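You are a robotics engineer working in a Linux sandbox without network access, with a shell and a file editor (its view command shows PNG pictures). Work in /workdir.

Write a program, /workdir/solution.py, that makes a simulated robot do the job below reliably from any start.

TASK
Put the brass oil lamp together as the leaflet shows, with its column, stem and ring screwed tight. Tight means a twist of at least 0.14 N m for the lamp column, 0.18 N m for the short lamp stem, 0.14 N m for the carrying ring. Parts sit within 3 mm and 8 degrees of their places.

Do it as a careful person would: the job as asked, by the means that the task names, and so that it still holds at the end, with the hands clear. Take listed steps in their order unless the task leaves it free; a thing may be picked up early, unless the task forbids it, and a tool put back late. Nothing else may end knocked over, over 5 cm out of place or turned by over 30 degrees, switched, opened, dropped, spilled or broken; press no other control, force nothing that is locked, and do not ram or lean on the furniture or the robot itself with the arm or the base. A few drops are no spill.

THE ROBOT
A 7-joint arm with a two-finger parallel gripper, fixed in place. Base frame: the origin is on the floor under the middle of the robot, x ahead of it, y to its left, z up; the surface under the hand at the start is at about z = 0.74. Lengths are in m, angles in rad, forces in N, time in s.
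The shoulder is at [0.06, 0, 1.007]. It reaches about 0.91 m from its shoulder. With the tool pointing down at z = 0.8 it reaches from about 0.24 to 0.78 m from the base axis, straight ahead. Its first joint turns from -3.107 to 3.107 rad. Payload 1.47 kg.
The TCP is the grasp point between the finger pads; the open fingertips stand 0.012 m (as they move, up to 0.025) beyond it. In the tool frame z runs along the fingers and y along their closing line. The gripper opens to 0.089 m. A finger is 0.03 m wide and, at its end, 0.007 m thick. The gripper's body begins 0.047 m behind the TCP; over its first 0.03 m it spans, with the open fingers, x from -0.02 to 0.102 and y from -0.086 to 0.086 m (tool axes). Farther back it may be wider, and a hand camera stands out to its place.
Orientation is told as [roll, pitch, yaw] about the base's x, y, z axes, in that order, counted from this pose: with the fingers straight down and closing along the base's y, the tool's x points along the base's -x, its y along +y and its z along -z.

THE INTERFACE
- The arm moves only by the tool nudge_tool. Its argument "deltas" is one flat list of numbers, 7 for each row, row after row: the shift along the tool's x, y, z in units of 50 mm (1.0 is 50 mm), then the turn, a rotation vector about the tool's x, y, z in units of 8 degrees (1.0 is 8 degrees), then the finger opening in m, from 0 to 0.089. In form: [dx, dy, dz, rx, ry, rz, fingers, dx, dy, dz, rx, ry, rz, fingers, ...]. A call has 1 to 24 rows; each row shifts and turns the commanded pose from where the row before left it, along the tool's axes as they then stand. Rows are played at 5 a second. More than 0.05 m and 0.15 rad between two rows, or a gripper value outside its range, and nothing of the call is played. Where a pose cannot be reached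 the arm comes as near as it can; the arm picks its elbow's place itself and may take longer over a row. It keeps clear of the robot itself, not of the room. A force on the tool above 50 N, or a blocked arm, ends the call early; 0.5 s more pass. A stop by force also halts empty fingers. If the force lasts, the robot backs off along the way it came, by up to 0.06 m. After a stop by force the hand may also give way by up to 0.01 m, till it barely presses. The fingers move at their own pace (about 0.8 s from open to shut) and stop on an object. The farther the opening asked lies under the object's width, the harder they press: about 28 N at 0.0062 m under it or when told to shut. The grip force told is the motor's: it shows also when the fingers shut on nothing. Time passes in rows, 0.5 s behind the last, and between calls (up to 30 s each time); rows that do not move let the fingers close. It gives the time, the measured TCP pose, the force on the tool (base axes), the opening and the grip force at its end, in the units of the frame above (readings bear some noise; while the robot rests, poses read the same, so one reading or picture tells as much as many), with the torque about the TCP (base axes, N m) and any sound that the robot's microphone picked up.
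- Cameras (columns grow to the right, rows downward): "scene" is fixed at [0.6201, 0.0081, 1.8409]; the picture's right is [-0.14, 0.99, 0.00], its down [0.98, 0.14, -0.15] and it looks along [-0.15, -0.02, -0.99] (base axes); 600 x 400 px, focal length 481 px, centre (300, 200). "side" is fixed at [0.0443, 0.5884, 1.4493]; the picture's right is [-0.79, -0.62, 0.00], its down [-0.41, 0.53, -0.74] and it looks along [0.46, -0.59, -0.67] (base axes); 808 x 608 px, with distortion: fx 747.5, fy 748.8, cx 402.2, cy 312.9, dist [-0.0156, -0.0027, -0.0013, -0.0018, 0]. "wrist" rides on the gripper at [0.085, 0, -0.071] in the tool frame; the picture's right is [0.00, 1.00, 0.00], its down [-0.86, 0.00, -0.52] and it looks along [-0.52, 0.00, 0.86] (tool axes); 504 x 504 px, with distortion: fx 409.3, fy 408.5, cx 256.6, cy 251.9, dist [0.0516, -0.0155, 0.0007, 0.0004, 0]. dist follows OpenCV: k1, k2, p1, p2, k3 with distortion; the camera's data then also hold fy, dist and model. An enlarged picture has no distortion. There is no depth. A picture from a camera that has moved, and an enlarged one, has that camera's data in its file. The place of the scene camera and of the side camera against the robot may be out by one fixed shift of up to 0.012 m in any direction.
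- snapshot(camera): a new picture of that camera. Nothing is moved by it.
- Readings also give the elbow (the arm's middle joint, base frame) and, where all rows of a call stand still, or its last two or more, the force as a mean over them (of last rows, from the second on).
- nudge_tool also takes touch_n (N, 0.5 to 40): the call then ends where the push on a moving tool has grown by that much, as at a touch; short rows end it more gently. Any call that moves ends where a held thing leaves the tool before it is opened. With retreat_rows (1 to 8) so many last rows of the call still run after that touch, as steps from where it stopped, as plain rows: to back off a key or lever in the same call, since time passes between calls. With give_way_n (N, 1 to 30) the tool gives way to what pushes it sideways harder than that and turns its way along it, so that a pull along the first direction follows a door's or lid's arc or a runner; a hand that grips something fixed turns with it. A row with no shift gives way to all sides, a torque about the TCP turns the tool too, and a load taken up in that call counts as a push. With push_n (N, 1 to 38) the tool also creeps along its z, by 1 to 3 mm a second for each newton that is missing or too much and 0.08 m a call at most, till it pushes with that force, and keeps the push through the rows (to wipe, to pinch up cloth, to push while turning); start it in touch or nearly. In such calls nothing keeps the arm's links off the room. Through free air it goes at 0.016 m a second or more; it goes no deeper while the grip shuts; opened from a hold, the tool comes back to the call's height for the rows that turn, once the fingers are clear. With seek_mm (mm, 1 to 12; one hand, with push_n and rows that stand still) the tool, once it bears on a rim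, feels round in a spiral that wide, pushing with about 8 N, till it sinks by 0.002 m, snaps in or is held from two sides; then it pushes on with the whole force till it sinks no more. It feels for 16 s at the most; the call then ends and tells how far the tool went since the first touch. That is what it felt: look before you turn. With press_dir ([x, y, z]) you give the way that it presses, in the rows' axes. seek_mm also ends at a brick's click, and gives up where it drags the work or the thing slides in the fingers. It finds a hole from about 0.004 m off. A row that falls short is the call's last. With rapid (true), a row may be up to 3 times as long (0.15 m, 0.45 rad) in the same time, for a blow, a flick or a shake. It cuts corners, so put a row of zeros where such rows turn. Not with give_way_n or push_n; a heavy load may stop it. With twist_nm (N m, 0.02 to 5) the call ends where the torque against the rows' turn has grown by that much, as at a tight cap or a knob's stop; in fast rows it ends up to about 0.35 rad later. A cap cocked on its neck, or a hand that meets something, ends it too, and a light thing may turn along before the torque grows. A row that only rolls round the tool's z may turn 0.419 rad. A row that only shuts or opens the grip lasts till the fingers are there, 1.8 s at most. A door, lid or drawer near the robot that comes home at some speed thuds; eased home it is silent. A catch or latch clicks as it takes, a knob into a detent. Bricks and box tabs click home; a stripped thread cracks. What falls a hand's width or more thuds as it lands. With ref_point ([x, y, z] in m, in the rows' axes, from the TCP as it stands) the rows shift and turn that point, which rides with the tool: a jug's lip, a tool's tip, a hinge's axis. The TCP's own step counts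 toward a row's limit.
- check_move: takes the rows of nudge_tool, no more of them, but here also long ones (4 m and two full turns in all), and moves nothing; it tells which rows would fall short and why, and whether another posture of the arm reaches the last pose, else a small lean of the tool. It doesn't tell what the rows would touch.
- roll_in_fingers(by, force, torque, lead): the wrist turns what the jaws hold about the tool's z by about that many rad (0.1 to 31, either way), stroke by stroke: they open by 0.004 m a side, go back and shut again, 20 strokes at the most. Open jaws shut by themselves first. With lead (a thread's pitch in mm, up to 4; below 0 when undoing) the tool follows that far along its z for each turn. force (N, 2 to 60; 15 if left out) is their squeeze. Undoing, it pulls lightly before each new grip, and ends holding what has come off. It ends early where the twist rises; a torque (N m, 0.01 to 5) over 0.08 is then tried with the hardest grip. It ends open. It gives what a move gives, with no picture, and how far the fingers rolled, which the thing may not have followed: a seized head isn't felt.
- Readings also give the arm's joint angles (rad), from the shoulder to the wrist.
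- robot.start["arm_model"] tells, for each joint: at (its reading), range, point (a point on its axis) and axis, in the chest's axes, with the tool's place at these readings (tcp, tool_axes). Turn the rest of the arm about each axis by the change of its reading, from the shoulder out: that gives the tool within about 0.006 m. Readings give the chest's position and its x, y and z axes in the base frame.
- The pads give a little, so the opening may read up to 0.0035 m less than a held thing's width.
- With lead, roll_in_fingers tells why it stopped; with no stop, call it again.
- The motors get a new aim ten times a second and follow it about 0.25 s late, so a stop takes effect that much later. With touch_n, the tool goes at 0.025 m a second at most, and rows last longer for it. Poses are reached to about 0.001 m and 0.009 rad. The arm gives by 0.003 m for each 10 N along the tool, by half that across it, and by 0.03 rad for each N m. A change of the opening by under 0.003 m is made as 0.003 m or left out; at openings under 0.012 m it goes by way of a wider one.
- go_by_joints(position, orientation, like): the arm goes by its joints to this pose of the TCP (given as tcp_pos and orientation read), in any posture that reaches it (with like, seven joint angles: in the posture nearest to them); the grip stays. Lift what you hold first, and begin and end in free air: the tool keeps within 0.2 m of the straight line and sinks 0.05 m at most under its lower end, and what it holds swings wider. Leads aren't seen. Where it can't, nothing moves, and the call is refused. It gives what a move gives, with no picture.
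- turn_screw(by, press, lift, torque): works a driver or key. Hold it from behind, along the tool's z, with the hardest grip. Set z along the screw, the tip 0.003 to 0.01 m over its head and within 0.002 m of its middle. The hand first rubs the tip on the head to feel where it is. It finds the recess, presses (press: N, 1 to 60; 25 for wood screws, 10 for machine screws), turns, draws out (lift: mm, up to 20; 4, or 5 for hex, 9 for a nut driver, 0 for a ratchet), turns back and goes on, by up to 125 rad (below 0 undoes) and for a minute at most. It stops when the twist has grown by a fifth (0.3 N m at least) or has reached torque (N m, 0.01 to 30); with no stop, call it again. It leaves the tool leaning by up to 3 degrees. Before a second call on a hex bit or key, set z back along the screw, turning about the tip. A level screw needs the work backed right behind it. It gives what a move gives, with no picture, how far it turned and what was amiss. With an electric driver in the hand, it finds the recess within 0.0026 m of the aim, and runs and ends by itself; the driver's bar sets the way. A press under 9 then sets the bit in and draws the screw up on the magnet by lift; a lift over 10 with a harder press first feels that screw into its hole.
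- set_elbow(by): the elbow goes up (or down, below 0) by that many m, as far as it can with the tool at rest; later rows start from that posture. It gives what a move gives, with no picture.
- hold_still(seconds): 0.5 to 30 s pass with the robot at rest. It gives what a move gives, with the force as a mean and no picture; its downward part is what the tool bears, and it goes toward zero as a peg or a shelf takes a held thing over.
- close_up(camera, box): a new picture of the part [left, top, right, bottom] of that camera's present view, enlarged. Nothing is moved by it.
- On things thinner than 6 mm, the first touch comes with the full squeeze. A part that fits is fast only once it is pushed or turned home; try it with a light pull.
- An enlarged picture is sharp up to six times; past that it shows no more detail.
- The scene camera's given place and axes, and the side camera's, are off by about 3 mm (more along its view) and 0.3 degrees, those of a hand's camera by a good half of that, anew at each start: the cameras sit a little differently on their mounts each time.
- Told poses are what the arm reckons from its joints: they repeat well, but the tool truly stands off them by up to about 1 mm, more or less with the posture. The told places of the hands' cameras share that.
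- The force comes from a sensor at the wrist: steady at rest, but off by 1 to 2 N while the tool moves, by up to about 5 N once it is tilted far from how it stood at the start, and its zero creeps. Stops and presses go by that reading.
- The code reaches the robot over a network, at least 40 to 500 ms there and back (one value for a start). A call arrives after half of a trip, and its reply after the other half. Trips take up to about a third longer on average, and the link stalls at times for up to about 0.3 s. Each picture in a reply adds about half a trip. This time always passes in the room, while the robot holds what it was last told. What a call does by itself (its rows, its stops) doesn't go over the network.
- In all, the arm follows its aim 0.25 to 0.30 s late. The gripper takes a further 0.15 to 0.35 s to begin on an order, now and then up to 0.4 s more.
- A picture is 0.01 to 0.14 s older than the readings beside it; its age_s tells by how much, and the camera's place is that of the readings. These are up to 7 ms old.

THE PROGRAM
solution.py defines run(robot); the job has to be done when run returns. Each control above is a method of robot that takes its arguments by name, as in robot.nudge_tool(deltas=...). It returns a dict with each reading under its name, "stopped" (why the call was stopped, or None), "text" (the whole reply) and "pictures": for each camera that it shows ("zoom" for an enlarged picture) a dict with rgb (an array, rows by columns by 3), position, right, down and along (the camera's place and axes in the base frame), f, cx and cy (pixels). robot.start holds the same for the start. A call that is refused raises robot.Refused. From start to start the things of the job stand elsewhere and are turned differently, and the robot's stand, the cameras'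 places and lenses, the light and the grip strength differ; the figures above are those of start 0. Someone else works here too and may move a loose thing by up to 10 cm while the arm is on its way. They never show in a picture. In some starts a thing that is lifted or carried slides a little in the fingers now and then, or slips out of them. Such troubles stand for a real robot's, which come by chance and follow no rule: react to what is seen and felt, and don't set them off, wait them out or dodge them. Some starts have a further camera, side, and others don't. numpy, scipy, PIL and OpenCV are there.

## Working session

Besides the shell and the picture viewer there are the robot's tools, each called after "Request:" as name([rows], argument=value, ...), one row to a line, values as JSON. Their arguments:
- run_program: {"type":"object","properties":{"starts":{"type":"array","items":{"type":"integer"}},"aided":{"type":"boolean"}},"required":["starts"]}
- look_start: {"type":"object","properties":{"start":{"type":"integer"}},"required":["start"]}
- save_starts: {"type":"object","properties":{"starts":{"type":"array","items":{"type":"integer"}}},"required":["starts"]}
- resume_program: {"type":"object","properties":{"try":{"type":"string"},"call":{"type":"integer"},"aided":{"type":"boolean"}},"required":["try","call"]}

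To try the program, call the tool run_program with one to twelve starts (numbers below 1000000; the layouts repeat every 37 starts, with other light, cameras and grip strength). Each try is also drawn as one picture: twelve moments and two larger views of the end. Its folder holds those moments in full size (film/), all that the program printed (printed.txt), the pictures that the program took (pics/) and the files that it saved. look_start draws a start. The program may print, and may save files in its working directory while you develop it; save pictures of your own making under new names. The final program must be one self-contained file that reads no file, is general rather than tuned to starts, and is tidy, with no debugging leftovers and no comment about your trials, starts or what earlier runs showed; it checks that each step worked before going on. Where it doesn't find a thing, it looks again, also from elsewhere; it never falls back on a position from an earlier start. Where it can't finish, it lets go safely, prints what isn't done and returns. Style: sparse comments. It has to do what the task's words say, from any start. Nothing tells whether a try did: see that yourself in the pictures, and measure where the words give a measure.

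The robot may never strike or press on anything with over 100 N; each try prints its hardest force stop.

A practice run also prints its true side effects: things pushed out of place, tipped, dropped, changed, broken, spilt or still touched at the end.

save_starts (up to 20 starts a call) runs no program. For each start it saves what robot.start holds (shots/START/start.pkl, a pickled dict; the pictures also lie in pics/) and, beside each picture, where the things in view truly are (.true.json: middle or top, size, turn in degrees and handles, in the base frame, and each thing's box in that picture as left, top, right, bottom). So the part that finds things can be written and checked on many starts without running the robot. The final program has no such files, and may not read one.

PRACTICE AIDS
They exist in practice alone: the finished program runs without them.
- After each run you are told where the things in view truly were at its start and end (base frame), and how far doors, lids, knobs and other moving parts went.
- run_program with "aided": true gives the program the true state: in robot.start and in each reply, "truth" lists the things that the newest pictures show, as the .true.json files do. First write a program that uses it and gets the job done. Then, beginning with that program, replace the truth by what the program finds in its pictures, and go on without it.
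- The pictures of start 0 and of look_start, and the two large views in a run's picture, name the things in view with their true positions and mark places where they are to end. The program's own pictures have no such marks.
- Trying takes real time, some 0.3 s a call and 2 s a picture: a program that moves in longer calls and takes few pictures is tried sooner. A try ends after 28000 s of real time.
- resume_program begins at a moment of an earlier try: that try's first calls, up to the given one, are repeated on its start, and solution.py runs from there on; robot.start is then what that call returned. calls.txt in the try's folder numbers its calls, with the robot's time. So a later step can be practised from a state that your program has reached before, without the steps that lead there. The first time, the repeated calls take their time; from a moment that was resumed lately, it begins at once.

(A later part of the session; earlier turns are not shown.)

```bash
cd /workdir; cat runs/063_start75/trace.txt | grep -av "twist\|NOTE table\|NOTE posture\|lens\|NOTE tipped\| -- \|turned \| track " | cut -c1-230; echo; cat runs/063_start86/trace.txt | cut -c1-250
```

```text
  13.2 c17 survey; missing [] #1
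  29.6 c23 locate foot 0.9379 [ 0.473 -0.227  0.761] 0.1138 #2
  60.1 c38 locate stem 0.9947 [ 0.553 -0.571  0.766] 86.85 #3
  60.1 c38 NOTE vet stem [ 0.553 -0.571  0.766] 2.833 2.833 
  65.9 c41 locate ring 0.89 [ 0.588 -0.402  0.755] 113.2 #4
  65.9 c41 NOTE vet ring [ 0.588 -0.402  0.755] 0.8632 0.8632 
  69.6 c44 locate column 0.9646 [ 0.495 -0.393  0.757] 90.46 #5
  69.6 c44 plan column 1.637 2 
  74.9 c47 pick column 0.8361 [-0.095 -0.157 -0.604] lean 20.47 [0.004 0.011] 0.035 [-0.75   0.82   0.003  1.241  0.04   1.435  0.108] #6
  80.3 c50 shut 0.0336 28.5 [-0.5  0.5  0.3] [ 0.167 -0.223 -0.755] 
  82.1 c52 hold column 0.9637 0.9637 [ 0.153 -0.423 -0.107] [-0.094  0.115 -0.246] 0.0336 #7
  88.9 c57 hold column 0.9604 0.9604 [ 0.331  0.044 -0.43 ] [0.034 0.313 0.088] 0.0336 #8
  90.8 c60 hold column 0.9084 0.9084 [ 0.103  0.011 -0.118] [ 0.005 -0.001  0.012] 0.0336 #9
  90.8 c60 target 0.8503 [-0.481  0.063  0.205] [ 0.  0. -0.] [-0.876  0.953  0.005  1.311  0.688  1.904 -2.585] #10
  96.2 c63 stopped: stopped in row 10: the force on the tool changed by as much as was asked; the commanded po [-0.3  2.3 -3.6] [-0.33  0.01 -0.07] 
  96.2 c63 sink True 0.8542 [-0.3  2.3 -3.6] [-0.33  0.01 -0.07] 
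 148.8 c88 stopped: stopped in row 8: the torque grew by the amount asked; the commanded pose is now the measu [-1.6 -0.2  0.3] [ 0.03  0.04 -0.2 ] 
 157.5 c95 NOTE tight column True 0.189 0 [0.22 0.25] 
 164.0 c102 sits column 0.9152 [0.315 0.276 0.72 ] [-0.013 -0.062 -0.   ] #11
 167.6 c105 locate font 0.9279 [ 0.306 -0.029  0.758] 0.009443 #12
 167.6 c105 plan font 1.534 0 
 173.9 c108 pick font 0.7262 [ 0.331 -0.122 -0.004] lean 30 [0.    0.014] 0.08 [-0.271  0.051  0.183  2.466 -0.04   1.147 -0.028] #13
 179.6 c111 shut 0.0797 28.4 [-0.4  0.4  0.6] [ 0.496 -0.251  0.581] 
 181.5 c113 hold font 0.9708 0.9708 [ 0.463 -0.044 -0.12 ] [ 0.034  0.022 -0.132] 0.0797 #14
 186.0 c118 hold font 0.9679 0.9679 [ 0.001 -0.072  0.088] [ 0.067 -0.014 -0.019] 0.0797 #15
 187.9 c121 hold font 0.9602 0.9602 [ 0.011 -0.     0.062] [-0.017 -0.074  0.023] 0.0797 #16
 187.9 c121 target 0.9914 [-0.051  0.446  0.823] [-0. -0.  0.] [-0.323  0.026  0.04   2.157 -0.62   1.037 -1.25 ] #17
 193.9 c124 sink False 53 [-0.2  0.  -3.2] [ 0.02 -0.05  0.02] 
 199.2 c125 sink False -1.102 [-1.1  0.5  1.8] [0.05 0.11 0.  ] 
 205.2 c131 sits font 0.8918 [ 0.335 -0.266  0.016] [-0.11   0.028  0.004] #18
 208.4 c134 locate lid 0.976 [0.378 0.122 0.75 ] 0.005255 #19
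 208.4 c134 plan lid 1.067 1 
 212.5 c137 pick lid 0.9602 [-0.226 -0.127 -0.144] lean 9.91 [-0.004  0.008] 0.024 [ 0.23  -0.075  0.056  2.566  0.185  0.778 -2.473] #20
 217.9 c140 shut 0.0237 27.8 [-0.9  0.1  0. ] [-0.138 -0.173  0.891] 
 219.7 c142 hold lid 0.9903 0.9903 [ 0.125 -0.144 -0.293] [-0.01   0.057 -0.002] 0.0237 #21
 223.5 c146 hold lid 0.9708 0.9708 [-0.036 -0.018  0.03 ] [0.008 0.014 0.002] 0.0237 #22
 226.2 c149 hold lid 0.9611 0.9611 [ 0.001  0.001 -0.001] [-0.001 -0.026 -0.   ] 0.0237 #23
 226.2 c149 target 0.9335 [ 0.015 -0.114  0.348] [0.    0.002 0.001] [-0.595  0.129  0.042  1.93   0.124  1.22  -2.429] #24
 233.4 c152 stopped: stopped in row 13: the force on the tool changed by as much as was asked; the commanded po [-0.2  0.3 -0.3] [-0.05 -0.02  0.  ] 
 233.4 c152 sink True 19.7 [-0.2  0.3 -0.3] [-0.05 -0.02  0.  ] 
 240.3 c153 stopped: stopped in row 2: it sank and bears again, or is held from two sides; the commanded pose i [-0.7  0.4  0.3] [-0.06  0.    0.  ] 
 240.3 c153 SEEK 19.7 19.1 [ 0.475 -1.023 19.101] stopped in row 2: it sank and bears again, or is held from two sides; the commanded pose is now the measured one 
 242.1 c154 SETBACK the lid does not go in 
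 243.1 c157 hold lid 0.9599 0.9599 [ 1.329 -0.022 -0.352] [0.203 2.868 0.029] 0.0224 #25
 245.0 c160 hold lid 0.955 0.955 [ 0.072  0.001 -0.096] [0.051 0.171 0.006] 0.0224 #26
 245.0 c160 target 0.9269 [ 0.034 -0.094  0.328] [0.001 0.002 0.001] [-0.578  0.094  0.037  1.984  0.099  1.152 -2.409] #27
 252.0 c163 sink False 20.42 [-0.7 -0.1 -1.6] [-0.06 -0.03  0.  ] 
 253.2 c164 stopped: stopped in row 3: the force on the tool changed by as much as was asked; the commanded pos [-1.3  0.5 -0.3] [-0.04 -0.03 -0.01] 
 253.2 c164 sink True 19.72 [-1.3  0.5 -0.3] [-0.04 -0.03 -0.01] 
 260.2 c165 stopped: stopped in row 2: it sank and bears again, or is held from two sides; the commanded pose i [-0.7  0.6  0.1] [-0.06 -0.05  0.  ] 
 260.2 c165 SEEK 19.72 -0.3706 [-0.099 -0.502 -0.371] stopped in row 2: it sank and bears again, or is held from two sides; the commanded pose is now the measured one 
 266.0 c171 sits lid 0.9049 [ 0.203 -0.164  0.244] [ 0.115  0.064 -0.   ] #28
 270.6 c174 locate stem 0.9991 [ 0.553 -0.571  0.766] 86.45 #29
 270.6 c174 plan stem 4.158 13 
 276.6 c177 pick stem 0.9948 [ 0.113 -0.051 -0.308] lean 28.13 [-0.011  0.005] 0.027 [-1.082  0.918  0.183  1.192  0.372  0.805 -1.616] #30
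 282.8 c180 shut 0.0267 27.4 [ 0.7  0.2 -0.4] [0.758 0.219 0.389] 
 284.7 c182 hold stem 0.936 0.936 [-0.274 -0.097 -0.281] [ 0.055 -0.402 -0.082] 0.0265 #31
 286.8 c183 NOTE refused [-1.051  0.873  0.185  1.084  0.349  0.831 -1.571] [-0.823  0.669 -0.002  1.109  0.585  2.123  0.651] 2 
 292.8 c188 hold stem 0.9271 0.9271 [-0.104 -0.029  0.059] [ 0.044 -0.276 -0.072] 0.0265 #32
 294.6 c191 hold stem 0.9288 0.9288 [-0.036 -0.002  0.044] [-0.003 -0.02   0.007] 0.0265 #33
 294.6 c191 target 0.8191 [ 0.117 -0.469 -0.106] [ 0.001  0.001 -0.   ] [-0.798  0.799 -0.04   1.162  0.586  2.065  0.602] #34
 300.9 c194 stopped: stopped in row 11: the force on the tool changed by as much as was asked; the commanded po [-1.4  2.4  0.6] [-0.24 -0.09 -0.06] 
 300.9 c194 sink True 0.1443 [-1.4  2.4  0.6] [-0.24 -0.09 -0.06] 
 356.0 c219 stopped: stopped in row 7: the torque grew by the amount asked; the commanded pose is now the measu [-0.2 -0.1 -0.2] [ 0.03 -0.09 -0.08] 
 375.0 c234 NOTE tight stem True 0.243 0.01 [0.14 0.17 0.19 0.22 0.22 0.22 0.22 0.27 0.28 0.32] 
 380.9 c240 sits stem 0.9317 [0.37  0.172 0.749] [0.036 0.155 0.   ] #35
 384.9 c243 locate ring 0.9144 [ 0.588 -0.402  0.755] 113.5 #36
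 384.9 c243 plan ring inf 0 
 384.9 c243 plan ring 2.253 7 
 393.4 c246 pick ring 0.9482 [ 0.218 -0.062  0.483] lean 3.517 [-0.008  0.007] 0.0475 [-0.63   1.    -0.003  0.946 -0.019  1.257 -0.382] #37
 399.3 c249 shut 0.0476 27.2 [-0.4 -0.3 -0.3] [-0.465  0.109 -1.175] 
 401.1 c251 hold ring 0.9336 0.9336 [-0.086 -0.127  0.297] [-0.018  0.642  0.056] 0.0476 #38
 410.1 c255 stopped: stopped in row 8: the force on the tool changed by as much as was asked; the commanded pos [-0.5  0.1  0. ] [ 0.04 -0.08  0.  ] 
 410.1 c255 put down ring [ 0.422 -0.4    0.748] 
 416.2 c261 locate ring 0.9074 [ 0.422 -0.4    0.749] 97.04 #39
 416.2 c261 plan ring 3.559 13 
 419.9 c264 pick ring 0.919 [-0.094  0.087 -0.025] lean 4.067 [-0.004  0.004] 0.0475 [-0.848  0.443 -0.007  1.89   0.016  0.878  2.52 ] #40
 425.9 c267 shut 0.048 28 [-0.4  0.2 -0.5] [ 0.888  0.298 -0.267] 
 427.7 c269 hold ring 0.9323 0.9323 [ 0.122 -0.118 -0.127] [0.101 0.41  0.284] 0.048 #41
 433.9 c275 hold ring 0.8867 0.8867 [-1.351  0.089 -0.542] [ 0.708  1.408 -0.42 ] 0.0476 #42
 435.8 c278 hold ring 0.9162 0.9162 [ 0.139 -0.039 -0.162] [ 0.618  0.174 -0.108] 0.0476 #43
 435.8 c278 target 0.8621 [0.542 0.239 0.414] [-0.    -0.001  0.001] [ 0.15   0.447 -0.045  2.035 -1.347  1.906  2.496] #44
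 441.4 c281 stopped: stopped in row 11: the force on the tool changed by as much as was asked; the commanded po [-2.4  1.1  0.1] [ 0.33 -0.04  0.13] 
 441.4 c281 sink True -0.6756 [-2.4  1.1  0.1] [ 0.33 -0.04  0.13] 
 514.9 c317 stopped: stopped in row 9: the torque grew by the amount asked; the commanded pose is now the measu [-1.5 -1.1 -0.6] [ 0.04 -0.12 -0.11] 
 535.7 c332 NOTE tight ring True 0.243 0.01 [0.12 0.16 0.16 0.19 0.19 0.18 0.2  0.22 0.27 0.31] 
 542.7 c339 sits ring 0.927 [-0.114  0.512  0.062] [ 0.058 -0.05   0.003] #45
 548.2 c342 locate wick holder 0.9535 [ 0.464 -0.07   0.759] 0.0114 #46
 548.2 c342 plan wick holder 1.377 13 
 553.3 c345 pick wick holder 0.9338 [ 0.072 -0.046 -0.109] lean 0.2333 [0.    0.008] 0.015 [ 0.03   0.037 -0.201  2.447  0.01   0.654  2.44 ] #47
 558.8 c348 shut 0.0148 28 [-0.1  0.3 -0.6] [-0.291 -0.462  0.754] 
 560.7 c350 hold wick holder 0.9803 0.9803 [-0.269 -0.227  0.096] [-0.022 -0.071  0.001] 0.0148 #48
 565.3 c355 hold wick holder 0.9422 0.9422 [-0.033 -0.079  0.051] [0.06  0.021 0.001] 0.0148 #49
 567.2 c358 hold wick holder 0.9591 0.9591 [-0.053 -0.002  0.061] [-0.039  0.107  0.001] 0.0148 #50
 567.2 c358 target 0.8394 [-0.047 -0.261  0.273] [0.143 0.292 0.016] [-0.665 -0.079  0.016  2.272  0.014  0.953  2.505] #51
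 573.5 c361 stopped: stopped in row 13: the force on the tool changed by as much as was asked; the commanded po [-0.2  0.   0.1] [-0.01 -0.03  0.01] 
 573.5 c361 sink True -0.241 [-0.2  0.   0.1] [-0.01 -0.03  0.01] 
 579.0 c367 sits wick holder 0.953 [ 0.318 -0.075 -0.224] [-0.212 -0.369 -0.001] #52
 584.5 c371 locate wick holder 0.964 [0.438 0.337 0.759] 0.008585 #53
 584.5 c371 plan wick holder 1.456 13 
 588.0 c374 pick wick holder 0.934 [-0.148 -0.015 -0.445] lean 0.1561 [0.    0.008] 0.015 [ 0.735  0.307 -0.009  2.075  0.005  0.761  2.288] #54
 593.4 c377 shut 0.0148 27.8 [-0.3  0.1 -1. ] [0.164 0.492 0.386] 
 595.2 c379 hold wick holder 0.9502 0.9502 [-0.398 -0.085 -0.032] [-0.067 -0.122 -0.   ] 0.0148 #55
 600.6 c384 hold wick holder 0.9512 0.9512 [-0.103 -0.074  0.084] [ 0.075  0.016 -0.   ] 0.0148 #56
 602.4 c387 hold wick holder 0.9529 0.9529 [ 0.012 -0.001 -0.001] [-0.052  0.082  0.001] 0.0148 #57
 602.4 c387 target 0.893 [ 0.006 -0.22   0.259] [-0.134 -0.009  0.188] [-0.59   0.262  0.002  1.859  0.     1.019  2.581] #58
 608.9 c390 stopped: stopped in row 13: the force on the tool changed by as much as was asked; the commanded po [-0.5  0.2 -0.4] [-0.03 -0.07  0.01] 
 608.9 c390 sink True -0.6907 [-0.5  0.2 -0.4] [-0.03 -0.07  0.01] 
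 615.9 c397 sits wick holder 0.7678 [ 0.143  0.002 -0.519] [ 0.188  0.289 -0.   ] #59
 622.2 c402 locate wick holder 0.9113 [ 0.587 -0.083  0.759] 0.01561 #60
 622.2 c402 plan wick holder 1.301 13 
 626.2 c405 pick wick holder 0.934 [ 0.671 -0.089  0.128] lean 0.1276 [0.008 0.007] 0.015 [-0.115  0.387 -0.028  1.953  0.014  0.805  1.681] #61
 631.8 c408 shut 0.0148 27.6 [-0.5  0.1 -0.4] [-0.172  0.328 -0.653] 
 633.6 c410 hold wick holder 0.9777 0.9777 [-0.187 -0.171  0.178] [-0.184 -0.143 -0.   ] 0.0148 #62
 636.1 c414 hold wick holder 0.9766 0.9766 [ 0.031 -0.026 -0.087] [-0.091 -0.02  -0.001] 0.0148 #63
 638.0 c417 hold wick holder 0.9575 0.9575 [-0.041  0.036  0.084] [-0.079  0.078 -0.002] 0.0148 #64
 638.0 c417 target 0.8888 [ 0.289 -0.36   0.192] [-0.046 -0.122  0.144] [-0.33   0.22  -0.038  1.913  0.005  1.002  1.667] #65
 644.0 c420 sink False -0.09649 [-1.2  0.4  1.7] [-0.01 -0.07  0.  ] 
 650.9 c427 sits wick holder 0.9328 [ 0.234  0.136 -0.186] [ 0.18   0.035 -0.   ] #66
 657.6 c432 locate wick holder 0.867 [0.741 0.181 0.759] 0.02635 #67
 657.6 c432 plan wick holder 1.958 13 
 664.6 c436 pick wick holder 0.8973 [ 0.019  0.158 -0.116] lean 0.07549 [0.    0.008] 0.015 [ 0.271  1.049 -0.026  0.84   0.024  1.255  0.508] #68
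 670.2 c439 shut 0.0144 27.8 [-0.6  0.2 -0.4] [-0.288  0.059 -0.861] 
 672.0 c441 hold wick holder 0.9561 0.9561 [-0.358 -0.159 -0.003] [-0.019 -0.111  0.   ] 0.0144 #69
 679.5 c447 hold wick holder 0.9624 0.9624 [-0.324  0.003  0.505] [ 0.019  0.228 -0.   ] 0.0144 #70
 681.5 c450 hold wick holder 0.9527 0.9527 [-0.355 -0.021  0.422] [0.009 0.163 0.   ] 0.0144 #71
 681.5 c450 target 0.9451 [ 0.75  -0.113  0.37 ] [ 0.155 -0.111  0.016] [-0.353 -0.127 -0.03   2.33  -0.007  0.939 -0.272] #72
 686.2 c453 stopped: stopped in row 7: the force on the tool changed by as much as was asked; the commanded pos [-0.7  0.2 -0.9] [-0.03 -0.1   0.  ] 
 686.2 c453 sink True 9.87 [-0.7  0.2 -0.9] [-0.03 -0.1   0.  ] 
 698.0 c454 stopped: stopped in row 2: it sank and bears again, or is held from two sides; the commanded pose i [-1.2 -0.2 -0.9] [-0.03 -0.09  0.01] 
 698.0 c454 SOUND  0.885, -0.269]
elbow: [0.0891, -0.0119, 1.3028]
joints allow a turn about the tool's z of: [3.316, -2.793]
the tool went since the first touch: [0.0011, 0.002, -0.0012]
chest position: [0.0, -0.0, 1.0069]
chest axes: [[1.0, 0.0, 0.0], [0.0, 1.0, 0.0], [0.0, 0.0, 1.0]]
heard: thud, thud
stopped in row 2: it sank and bears again, or is held from two sides; the commanded pose is now the measured one 
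 698.0 c454 SEEK 9.87 -1.117 [ 1.006  1.946 -1.117] stopped in row 2: it sank and bears again, or is held from two sides; the commanded pose is now the measured one 
 706.5 c462 sits wick holder 0.9721 [ 0.088  0.282 -0.372] [-0.159  0.089  0.001] #73
 712.8 c467 locate shade 0.9883 [ 0.275 -0.304  0.793] 0.05623 #74
 712.8 c467 plan shade 0.1509 0 
 716.2 c470 pick shade 0.9663 [0.371 0.273 0.232] lean 0.2539 [0.    0.014] 0.056 [-0.934 -0.202 -0.021  2.529 -0.009  0.813 -1.189] #75
 721.6 c473 shut 0.0556 27.4 [-0.9  0.  -0.3] [-0.497  0.553 -0.677] 
 723.4 c475 hold shade 0.9957 0.9957 [ 0.166 -0.013 -0.604] [-0.625 -0.232  0.081] 0.0556 #76
 727.8 c480 hold shade 0.9836 0.9836 [-0.029 -0.065  0.085] [ 0.191  0.211 -0.103] 0.0556 #77
 729.6 c483 hold shade 0.9768 0.9768 [0.031 0.049 0.049] [-0.13   0.199 -0.046] 0.0556 #78
 729.6 c483 target 0.8901 [ 0.519 -0.217 -0.32 ] [ 0.164 -0.173 -0.047] [-0.328  0.    -0.045  2.047  0.01   1.096 -1.464] #79
 735.9 c486 sink False 3.067 [-0.8  0.3 -1.2] [-0.05 -0.12  0.01] 
 737.7 c487 stopped: stopped in row 6: the force on the tool changed by as much as was asked; the commanded pos [-0.7  0.4 -0.2] [-0.06 -0.11  0.01] 
 737.7 c487 sink True 0.5673 [-0.7  0.4 -0.2] [-0.06 -0.11  0.01] 
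 744.4 c495 sits shade 0.9558 [0.282 0.068 0.68 ] [0.169 0.144 0.094] #81
 750.7 c500 locate shade 0.9874 [ 0.296 -0.392  0.793] 0.06193 #82
 750.7 c500 plan shade 0.1981 0 
 753.4 c503 pick shade 0.96 [-0.351  0.321 -0.127] lean 0.06004 [0.    0.014] 0.056 [-0.918  0.07  -0.113  2.224  0.016  0.845 -1.278] #83
 759.2 c506 shut 0.0556 27.8 [-0.7  0.2 -0.2] [ 0.118  0.071 -0.301] 
 761.2 c508 hold shade 0.9946 0.9946 [ 0.582 -0.091 -0.781] [-0.258 -0.27  -0.008] 0.0556 #84
 766.5 c512 hold shade 0.5279 0.9642 [-0.421 -0.036 -4.524] [ 0.029 -0.277  0.097] 0.0552 #85
 766.5 c512 SETBACK the shade has shifted in the fingers 
 768.0 c515 hold shade 0.9784 0.9784 [-0.11   0.01   0.229] [-0.084  0.57   0.022] 0.0552 #86
 769.8 c518 hold shade 0.9785 0.9785 [-0.033  0.035  0.018] [ 0.043 -0.081  0.045] 0.0552 #87
 769.8 c518 target 0.9478 [ 0.328 -0.077 -0.115] [-0.14   0.074 -0.032] [-0.78   0.014  0.134  2.046 -0.01   1.079  1.407] #88
 775.9 c521 sink False 2.777 [-0.4  0.5 -1.1] [-0.08 -0.07  0.01] 
 778.0 c522 stopped: stopped in row 6: the force on the tool changed by as much as was asked; the commanded pos [-0.7  0.5 -0.3] [-0.06 -0.07  0.02] 
 778.0 c522 sink True -0.02306 [-0.7  0.5 -0.3] [-0.06 -0.07  0.02] 
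 784.9 c530 sits shade 0.9168 [ 0.701 -0.29  -0.328] [ 0.306  0.075 -0.013] #90
 791.0 c533 sits shade 0.8489 [-0.24  -0.494  0.731] [ 0.114  0.11  -0.694] #91
 791.0 c533 sits shade 0.9119 [-0.162  0.373 -0.056] [0.228 0.877 0.115] #92
 791.0 c533 sits ring 0.9381 [-0.124  0.19  -0.016] [ 0.147  0.228 -0.038] #93
 791.0 c533 sits wick holder 0.8915 [0.289 0.309 0.359] [-0.506 -0.535 -0.005] #94
 791.0 c533 sits wick holder 0.414 [-0.117  0.19  -2.992] [-0.823  1.282 -0.007] #95
 791.0 c533 sits wick holder 0.8189 [-1.097 -1.196 -2.895] [ 0.656 -0.388 -0.001] #96
 791.0 c533 sits wick holder 0.2257 [-1.16   0.753 -0.794] [1.32  1.924 0.011] #97
 797.2 c536 sits wick holder 0.3497 [-0.87  -1.784 -0.217] [-4.979 -0.411 -0.011] #98
 797.2 c536 sits wick holder 0.3644 [-1.326  1.296 -3.74 ] [-0.059  0.602  0.002] #99
 797.2 c536 sits wick holder 0.4771 [ 1.561 -1.548 -0.409] [ 4.079  0.753 -0.027] #100
 797.2 c536 NOTE inspect ['wick holder', 'wick holder', 'wick holder'] 
 799.5 c539 sits wick holder 0.23 [ 0.526 -1.403 -0.445] [-0.999 -0.858 -0.026] #101
 802.7 c542 sits wick holder 0.3566 [3.281 0.985 0.058] [ 0.631 -3.832  0.049] #102
 802.7 c542 NOTE astray wick holder 0.305 [ 0.005  0.002 -0.   ] [ 1.846 -7.774  0.631] #103
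 802.7 c542 SETBACK the wick holder does not sit in its place 
 805.4 c545 sits wick holder 0.1754 [ 1.134  1.018 -0.973] [ 1.393 -0.555  0.009] #104
 808.7 c548 sits wick holder 0.3325 [-0.002 -0.865 -0.774] [-0.653  0.878  0.015] #105
 808.7 c548 NOTE astray wick holder 0.2758 [ 0.003  0.001 -0.001] [ 5.553 -7.61  -2.694] #106
 808.7 c548 SETBACK the wick holder does not sit in its place 
 815.1 c553 sits wick holder 0.2089 [ 1.263  1.364 -1.083] [-0.641  4.193  0.05 ] #107
 817.7 c556 sits wick holder 0.3488 [ 1.953 -2.008 -0.258] [ 0.215 -1.684 -0.045] #108
 817.7 c556 NOTE astray wick holder 0.347 [-0.001 -0.006  0.003] [-12.505   9.779   0.271] #109
 817.7 c556 SETBACK the wick holder does not sit in its place 
 828.8 c567 survey; missing ['wick holder'] #110
 837.1 c569 doubtful [] #111
 837.1 c570 locate wick holder 0.9378 [0.496 0.202 0.748] 90.39 #112
 837.1 c570 plan wick holder 3.32 8 
 842.1 c573 pick wick holder 0.9162 [0.059 0.241 0.827] lean 0.4874 [0.008 0.005] 0.015 [ 0.452  0.237  0.003  2.217 -0.012  0.681  1.087] #113
 847.4 c576 shut 0.0144 27.9 [-0.4  0.  -0.5] [-0.513 -0.4   -0.103] 
 849.3 c578 hold wick holder 0.9217 0.9217 [ 0.188 -0.141  0.598] [0.001 0.216 0.006] 0.0144 #114
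 861.1 c586 hold wick holder 0.9636 0.9636 [ 1.149 -0.041  0.059] [ 0.001 -0.325 -0.031] 0.0144 #115
 863.0 c589 hold wick holder 0.963 0.963 [ 0.187  0.022 -0.228] [ 0.001  0.033 -0.015] 0.0144 #116
 863.0 c589 target 0.8216 [0.545 0.397 0.204] [-0.038  0.042  0.009] [-1.25   0.599 -0.012  1.958  1.049  1.895  0.497] #117
 869.0 c592 sink False 0.238 [-1.   4.4  3.1] [-0.05  0.05 -0.43] 
 878.3 c600 sits wick holder 0.9665 [ 0.047 -0.255 -0.372] [ 0.083 -0.093 -0.   ] #118
 884.8 c603 doubtful [('wick holder', 0.5, array([ 0.327, -0.347,  0.75 ]))] #119
 884.8 c604 locate wick holder 0.941 [ 0.485 -0.335  0.748] 90 #120
 884.8 c604 plan wick holder inf 0 
 884.8 c604 plan wick holder 2.999 0 
 892.9 c609 pick wick holder 0.9142 [-0.287 -0.016  0.214] lean 30.11 [0.011 0.004] 0.015 [-0.745  0.948 -0.021  1.051  0.175  1.648  0.29 ] #121
 898.5 c612 shut 0.0148 27 [-1.2  0.8 -0.9] [-0.032 -0.184 -0.009] 
 900.3 c614 hold wick holder 0.9139 0.9139 [ 0.193 -0.153  0.104] [-0.118 -0.166 -0.205] 0.0148 #122
 909.3 c618 stopped: stopped in row 10: the force on the tool changed by as much as was asked; the commanded po [-1.4  0.6 -0.3] [-0.1  -0.16  0.  ] 
 909.3 c618 put down wick holder [ 0.425 -0.379  0.747] 
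 916.8 c624 locate wick holder 0.8951 [ 0.324 -0.348  0.748] 89.71 #123
 916.8 c624 plan wick holder inf 0 
 916.8 c624 plan wick holder inf 0 
 919.5 c625 NOTE ways [[-0.005, 0.03, -0.116, 0.0], [-0.012, 0.04, 0.144, 0.0], [-0.012, 0.021, 0.148, 0.0], [-0.012, 0.002, 0.15, 0.0]] 
 922.3 c626 NOTE drag wick holder [ 0.324 -0.348  0.755] [ 0.03  -0.116  0.   ] 0.3085 
 926.0 c627 stopped: stopped in row 16: the force on the tool changed by as much as was asked; the commanded po [-0.5  0.  -0.8] [-0.01 -0.07  0.02] 
 929.9 c628 dragged [-0.8  2.   5.7] [ 0.354 -0.464  0.778] 
 935.2 c632 doubtful [('shade block', 0.36, array([ 0.286, -0.348,  0.751])), ('shade block', 0.89, array([ 0.308, -0.429,  0.751]))] #124
 935.2 c633 locate wick holder 0.9603 [ 0.425 -0.378  0.748] 89.77 #125
 935.2 c633 plan wick holder 4.241 13 
 944.5 c636 pick wick holder 0.9517 [-0.064 -0.125 -0.113] lean 0.5701 [-0.008  0.005] 0.015 [-0.482  0.377 -0.339  2.037  0.164  0.757  2.775] #126
 949.9 c639 shut 0.0144 27.9 [-0.4  0.2 -0.7] [ 0.673  0.901 -0.327] 
 951.8 c641 hold wick holder 0.9304 0.9304 [-0.221 -0.102 -0.003] [-0.001  0.011 -0.017] 0.0144 #127
 960.4 c647 hold wick holder 0.983 0.983 [ 0.751 -0.006  0.455] [-0.    -0.134 -0.094] 0.0144 #128
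 962.3 c650 hold wick holder 0.9768 0.9768 [ 0.101  0.001 -0.099] [-0.001 -0.028 -0.057] 0.0144 #129
 962.3 c650 target 0.9046 [0.632 0.142 0.069] [ 0.02  -0.022  0.061] [ 0.143  0.773 -0.024  1.674 -1.225  1.834  2.492] #130
 968.5 c653 sink False -0.7357 [-1.1  2.4  3. ] [ 0.13 -0.05  0.21] 
 974.1 c659 sits wick holder 0.9628 [-0.334 -0.833 -0.003] [-0.228  0.121 -0.001] #131
 978.8 c662 doubtful [('wick holder', 0.33, array([ 0.354, -0.464,  0.748])), ('wick holder', 0.78, array([ 0.334, -0.351,  0.748]))] #132
 981.4 c665 locate wick holder 0.969 [ 0.334 -0.353  0.748] 89.08 #133
 981.4 c665 plan wick holder inf 0 
 981.4 c665 plan wick holder inf 0 
 984.3 c666 NOTE ways [[0.002, -0.092, 0.05, 0.0], [-0.0, -0.094, 0.117, 0.0], [-0.001, -0.085, 0.062, 0.0], [-0.002, -0.087, 0.083, 0.0]] 
 988.1 c667 NOTE drag wick holder [ 0.334 -0.353  0.755] [-0.092  0.05   0.   ] 0.1146 
 991.8 c668 stopped: stopped in row 15: the force on the tool changed by as much as was asked; the commanded po [-0.4  0.2 -0.8] [-0.03 -0.05  0.02] 
 995.4 c669 dragged [ 2.7 -0.6  6. ] [ 0.245 -0.306  0.764] 
1000.7 c673 doubtful [('wick holder', 0.02, array([ 0.242, -0.303,  0.748])), ('wick holder', 0.87, array([ 0.322, -0.346,  0.749]))] #134
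1003.7 c677 locate wick holder 0.966 [ 0.323 -0.346  0.748] 90.23 #135
1003.7 c677 plan wick holder inf 0 
1003.7 c677 plan wick holder inf 0 
1003.7 c677 plan wick holder inf 0 
1003.7 c677 SETBACK the wick holder cannot be taken where it lies 
1006.2 c680 locate wick holder 0.9637 [ 0.323 -0.346  0.748] 90.01 #136
1006.2 c680 plan wick holder inf 0 
1006.2 c680 plan wick holder inf 0 
1009.2 c681 NOTE ways [[-0.001, -0.083, 0.125, 0.0], [-0.001, -0.079, 0.069, 0.0], [-0.001, -0.079, 0.09, 0.0], [-0.003, -0.062, 0.042, 0.0]] 
1015.1 c684 NOTE drag wick holder [ 0.322 -0.346  0.755] [-0.083  0.125  0.   ] 0.3085 
1018.7 c685 stopped: stopped in row 15: the force on the tool changed by as much as was asked; the commanded po [-0.2  0.1 -0.6] [-0.02 -0.03  0.02] 
1023.4 c686 dragged [ 1.7 -3.1  6.6] [ 0.241 -0.225  0.764] 
1028.5 c690 doubtful [('wick holder', 0.01, array([ 0.24 , -0.221,  0.748])), ('wick holder', 0.64, array([ 0.319, -0.341,  0.748]))] #137
1035.0 c693 locate wick holder 0.9277 [ 0.318 -0.34   0.748] 89.85 #138
1035.0 c693 plan wick holder inf 0 
1035.0 c693 plan wick holder inf 0 
1038.0 c694 NOTE ways [[-0.001, -0.077, 0.129, 0.0], [-0.001, -0.075, 0.073, 0.0], [-0.001, -0.072, 0.054, 0.0], [-0.001, -0.066, 0.037, 0.0]] 
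1041.5 c695 NOTE drag wick holder [ 0.318 -0.34   0.755] [-0.077  0.129  0.   ] 0.2292 
1045.2 c696 stopped: stopped in row 15: the force on the tool changed by as much as was asked; the commanded po [-0.5  0.2 -0.2] [-0.02 -0.05  0.02] 
1049.8 c697 dragged [ 0.2 -2.3  4.6] [ 0.241 -0.212  0.764] 
1056.5 c701 doubtful [('wick holder', 0.02, array([ 0.241, -0.211,  0.748])), ('wick holder', 0.6, array([ 0.307, -0.344,  0.748]))] #139
1058.5 c704 locate wick holder 0.9809 [ 0.306 -0.342  0.748] 90.43 #140
1058.5 c704 plan wick holder inf 0 
1058.5 c704 plan wick holder inf 0 
1061.4 c705 NOTE ways [[0.002, -0.064, 0.04, 0.0], [0.001, -0.071, 0.132, 0.0], [-0.001, -0.062, 0.066, 0.0], [-0.002, -0.061, 0.085, 0.0]] 
1064.9 c706 NOTE drag wick holder [ 0.306 -0.342  0.755] [-0.064  0.04   0.   ] 0.2562 
1068.6 c707 stopped: stopped in row 15: the force on the tool changed by as much as was asked; the commanded po [-0.6  0.  -0.2] [-0.01 -0.09  0.02] 
1071.4 c708 dragged [ 2.  -0.1  4.4] [ 0.244 -0.304  0.764] 
1076.5 c712 doubtful [('wick holder', 0.01, array([ 0.243, -0.303,  0.748])), ('wick holder', 0.72, array([ 0.299, -0.339,  0.749]))] #141
1078.0 c715 locate wick holder 0.9718 [ 0.3   -0.338  0.748] 90.3 #142
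1078.0 c715 plan wick holder 5.282 5 
1083.6 c718 pick wick holder 0.9862 [ 0.2   -0.058 -0.051] lean 0.3581 [0.008 0.005] 0.015 [-1.112  0.044  0.147  2.478 -0.016  0.614 -0.33 ] #143
1089.0 c721 shut 0.0144 27.6 [-0.7  0.  -0.8] [-0.343 -0.021  0.826] 
1090.8 c723 hold wick holder 0.8909 0.8909 [-0.211 -0.075 -0.202] [ 0.     0.262 -0.122] 0.0144 #144
1097.1 c728 hold wick holder 0.96 0.96 [-0.022 -0.026  0.058] [ 0.001  0.125 -0.088] 0.0144 #145
1099.0 c731 hold wick holder 0.956 0.956 [-0.039  0.001  0.023] [ 0.001 -0.052 -0.044] 0.0144 #146
1099.0 c731 target 0.8938 [ 0.048 -0.103 -0.155] [ 0.038  0.096 -0.017] [-1.152  0.819  0.03   1.59   1.19   1.871  0.677] #147
1105.4 c734 stopped: stopped in row 13: the force on the tool changed by as much as was asked; the commanded po [-0.4  4.3  0.9] [-0.03  0.02 -0.41] 
1105.4 c734 sink True 0.3827 [-0.4  4.3  0.9] [-0.03  0.02 -0.41] 
1113.8 c742 sits wick holder 0.962 [0.846 0.187 0.144] [-0.031 -0.169 -0.001] #148
1122.2 c745 sits shade 0.8891 [-0.155 -0.584  0.774] [-0.112  0.085 -0.531] #149
1122.2 c745 sits shade 0.8778 [-0.046  0.345  0.011] [0.196 0.792 0.182] #150
1122.2 c745 sits ring 0.9258 [-0.081  0.208  0.135] [0.114 0.212 0.013] #151
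1122.2 c745 sits wick holder 0.8346 [0.412 0.637 0.306] [ 0.165 -0.786  0.001] #152
1122.2 c745 sits wick holder 0.8163 [-0.553 -0.746 -0.399] [-2.016  1.689  0.002] #153
1122.2 c745 sits wick holder 0.9016 [0.154 0.042 0.35 ] [ 0.291 -0.656  0.005] #154
1122.2 c745 sits wick holder 0.9245 [-0.116 -0.392  0.451] [-1.189  1.058 -0.012] #155
1128.7 c748 NOTE inspect [] 

   0.0 c0 -- 
  11.7 c17 survey; missing [] #1
  24.0 c22 locate foot 0.9533 [ 0.56  -0.026  0.762] 0.07365 #2
  48.6 c34 lens 0.9456 [0.954 0.939 0.967 0.923 0.969 0.926] [ 0.09  -0.038 -0.082] [-0.027 -0.157  0.125] [ 0.559 -0.026  0.74 ] [-0.002  0.007 -0.   ] [-1.02  -0.448  0.785] 
  48.6 c34 -- 
  48.6 c34 -- 
  48.6 c34 -- 
  48.6 c34 -- 
  48.6 c34 -- 
  53.9 c37 locate ring 0.9283 [ 0.542 -0.52   0.749] 97.44 #3
  53.9 c37 NOTE vet ring [ 0.542 -0.52   0.749] inf inf 
  53.9 c37 plan ring inf 0 
  53.9 c37 plan ring inf 0 
  62.6 c38 NOTE ways [[-0.039, 0.041, 0.129, 0.0], [-0.041, 0.024, 0.133, 0.0], [-0.044, 0.064, 0.136, 0.0], [-0.052, 0.081, 0.126, 0.0]] 
  64.5 c39 NOTE drag ring [ 0.539 -0.536  0.762] [0.041 0.129 0.   ] 19.88 
  68.3 c40 stopped: stopped in row 16: the force on the tool changed by as much as was asked; the commanded po [-0.5 -1.   1.9] [ 0.15 -0.03  0.04] 
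  72.5 c41 dragged [-0.7 -1.1  0.6] [ 0.58  -0.406  0.767] 
  73.9 c42 -- 
  73.9 c42 -- 
  73.9 c42 -- 
  73.9 c42 -- 
  73.9 c42 -- 
  73.9 c42 -- 
  73.9 c42 -- 
  80.3 c45 doubtful [('ring', 0.08, array([ 0.583, -0.391,  0.749]))] #4
  80.3 c45 SETBACK the column cannot be made out 
```

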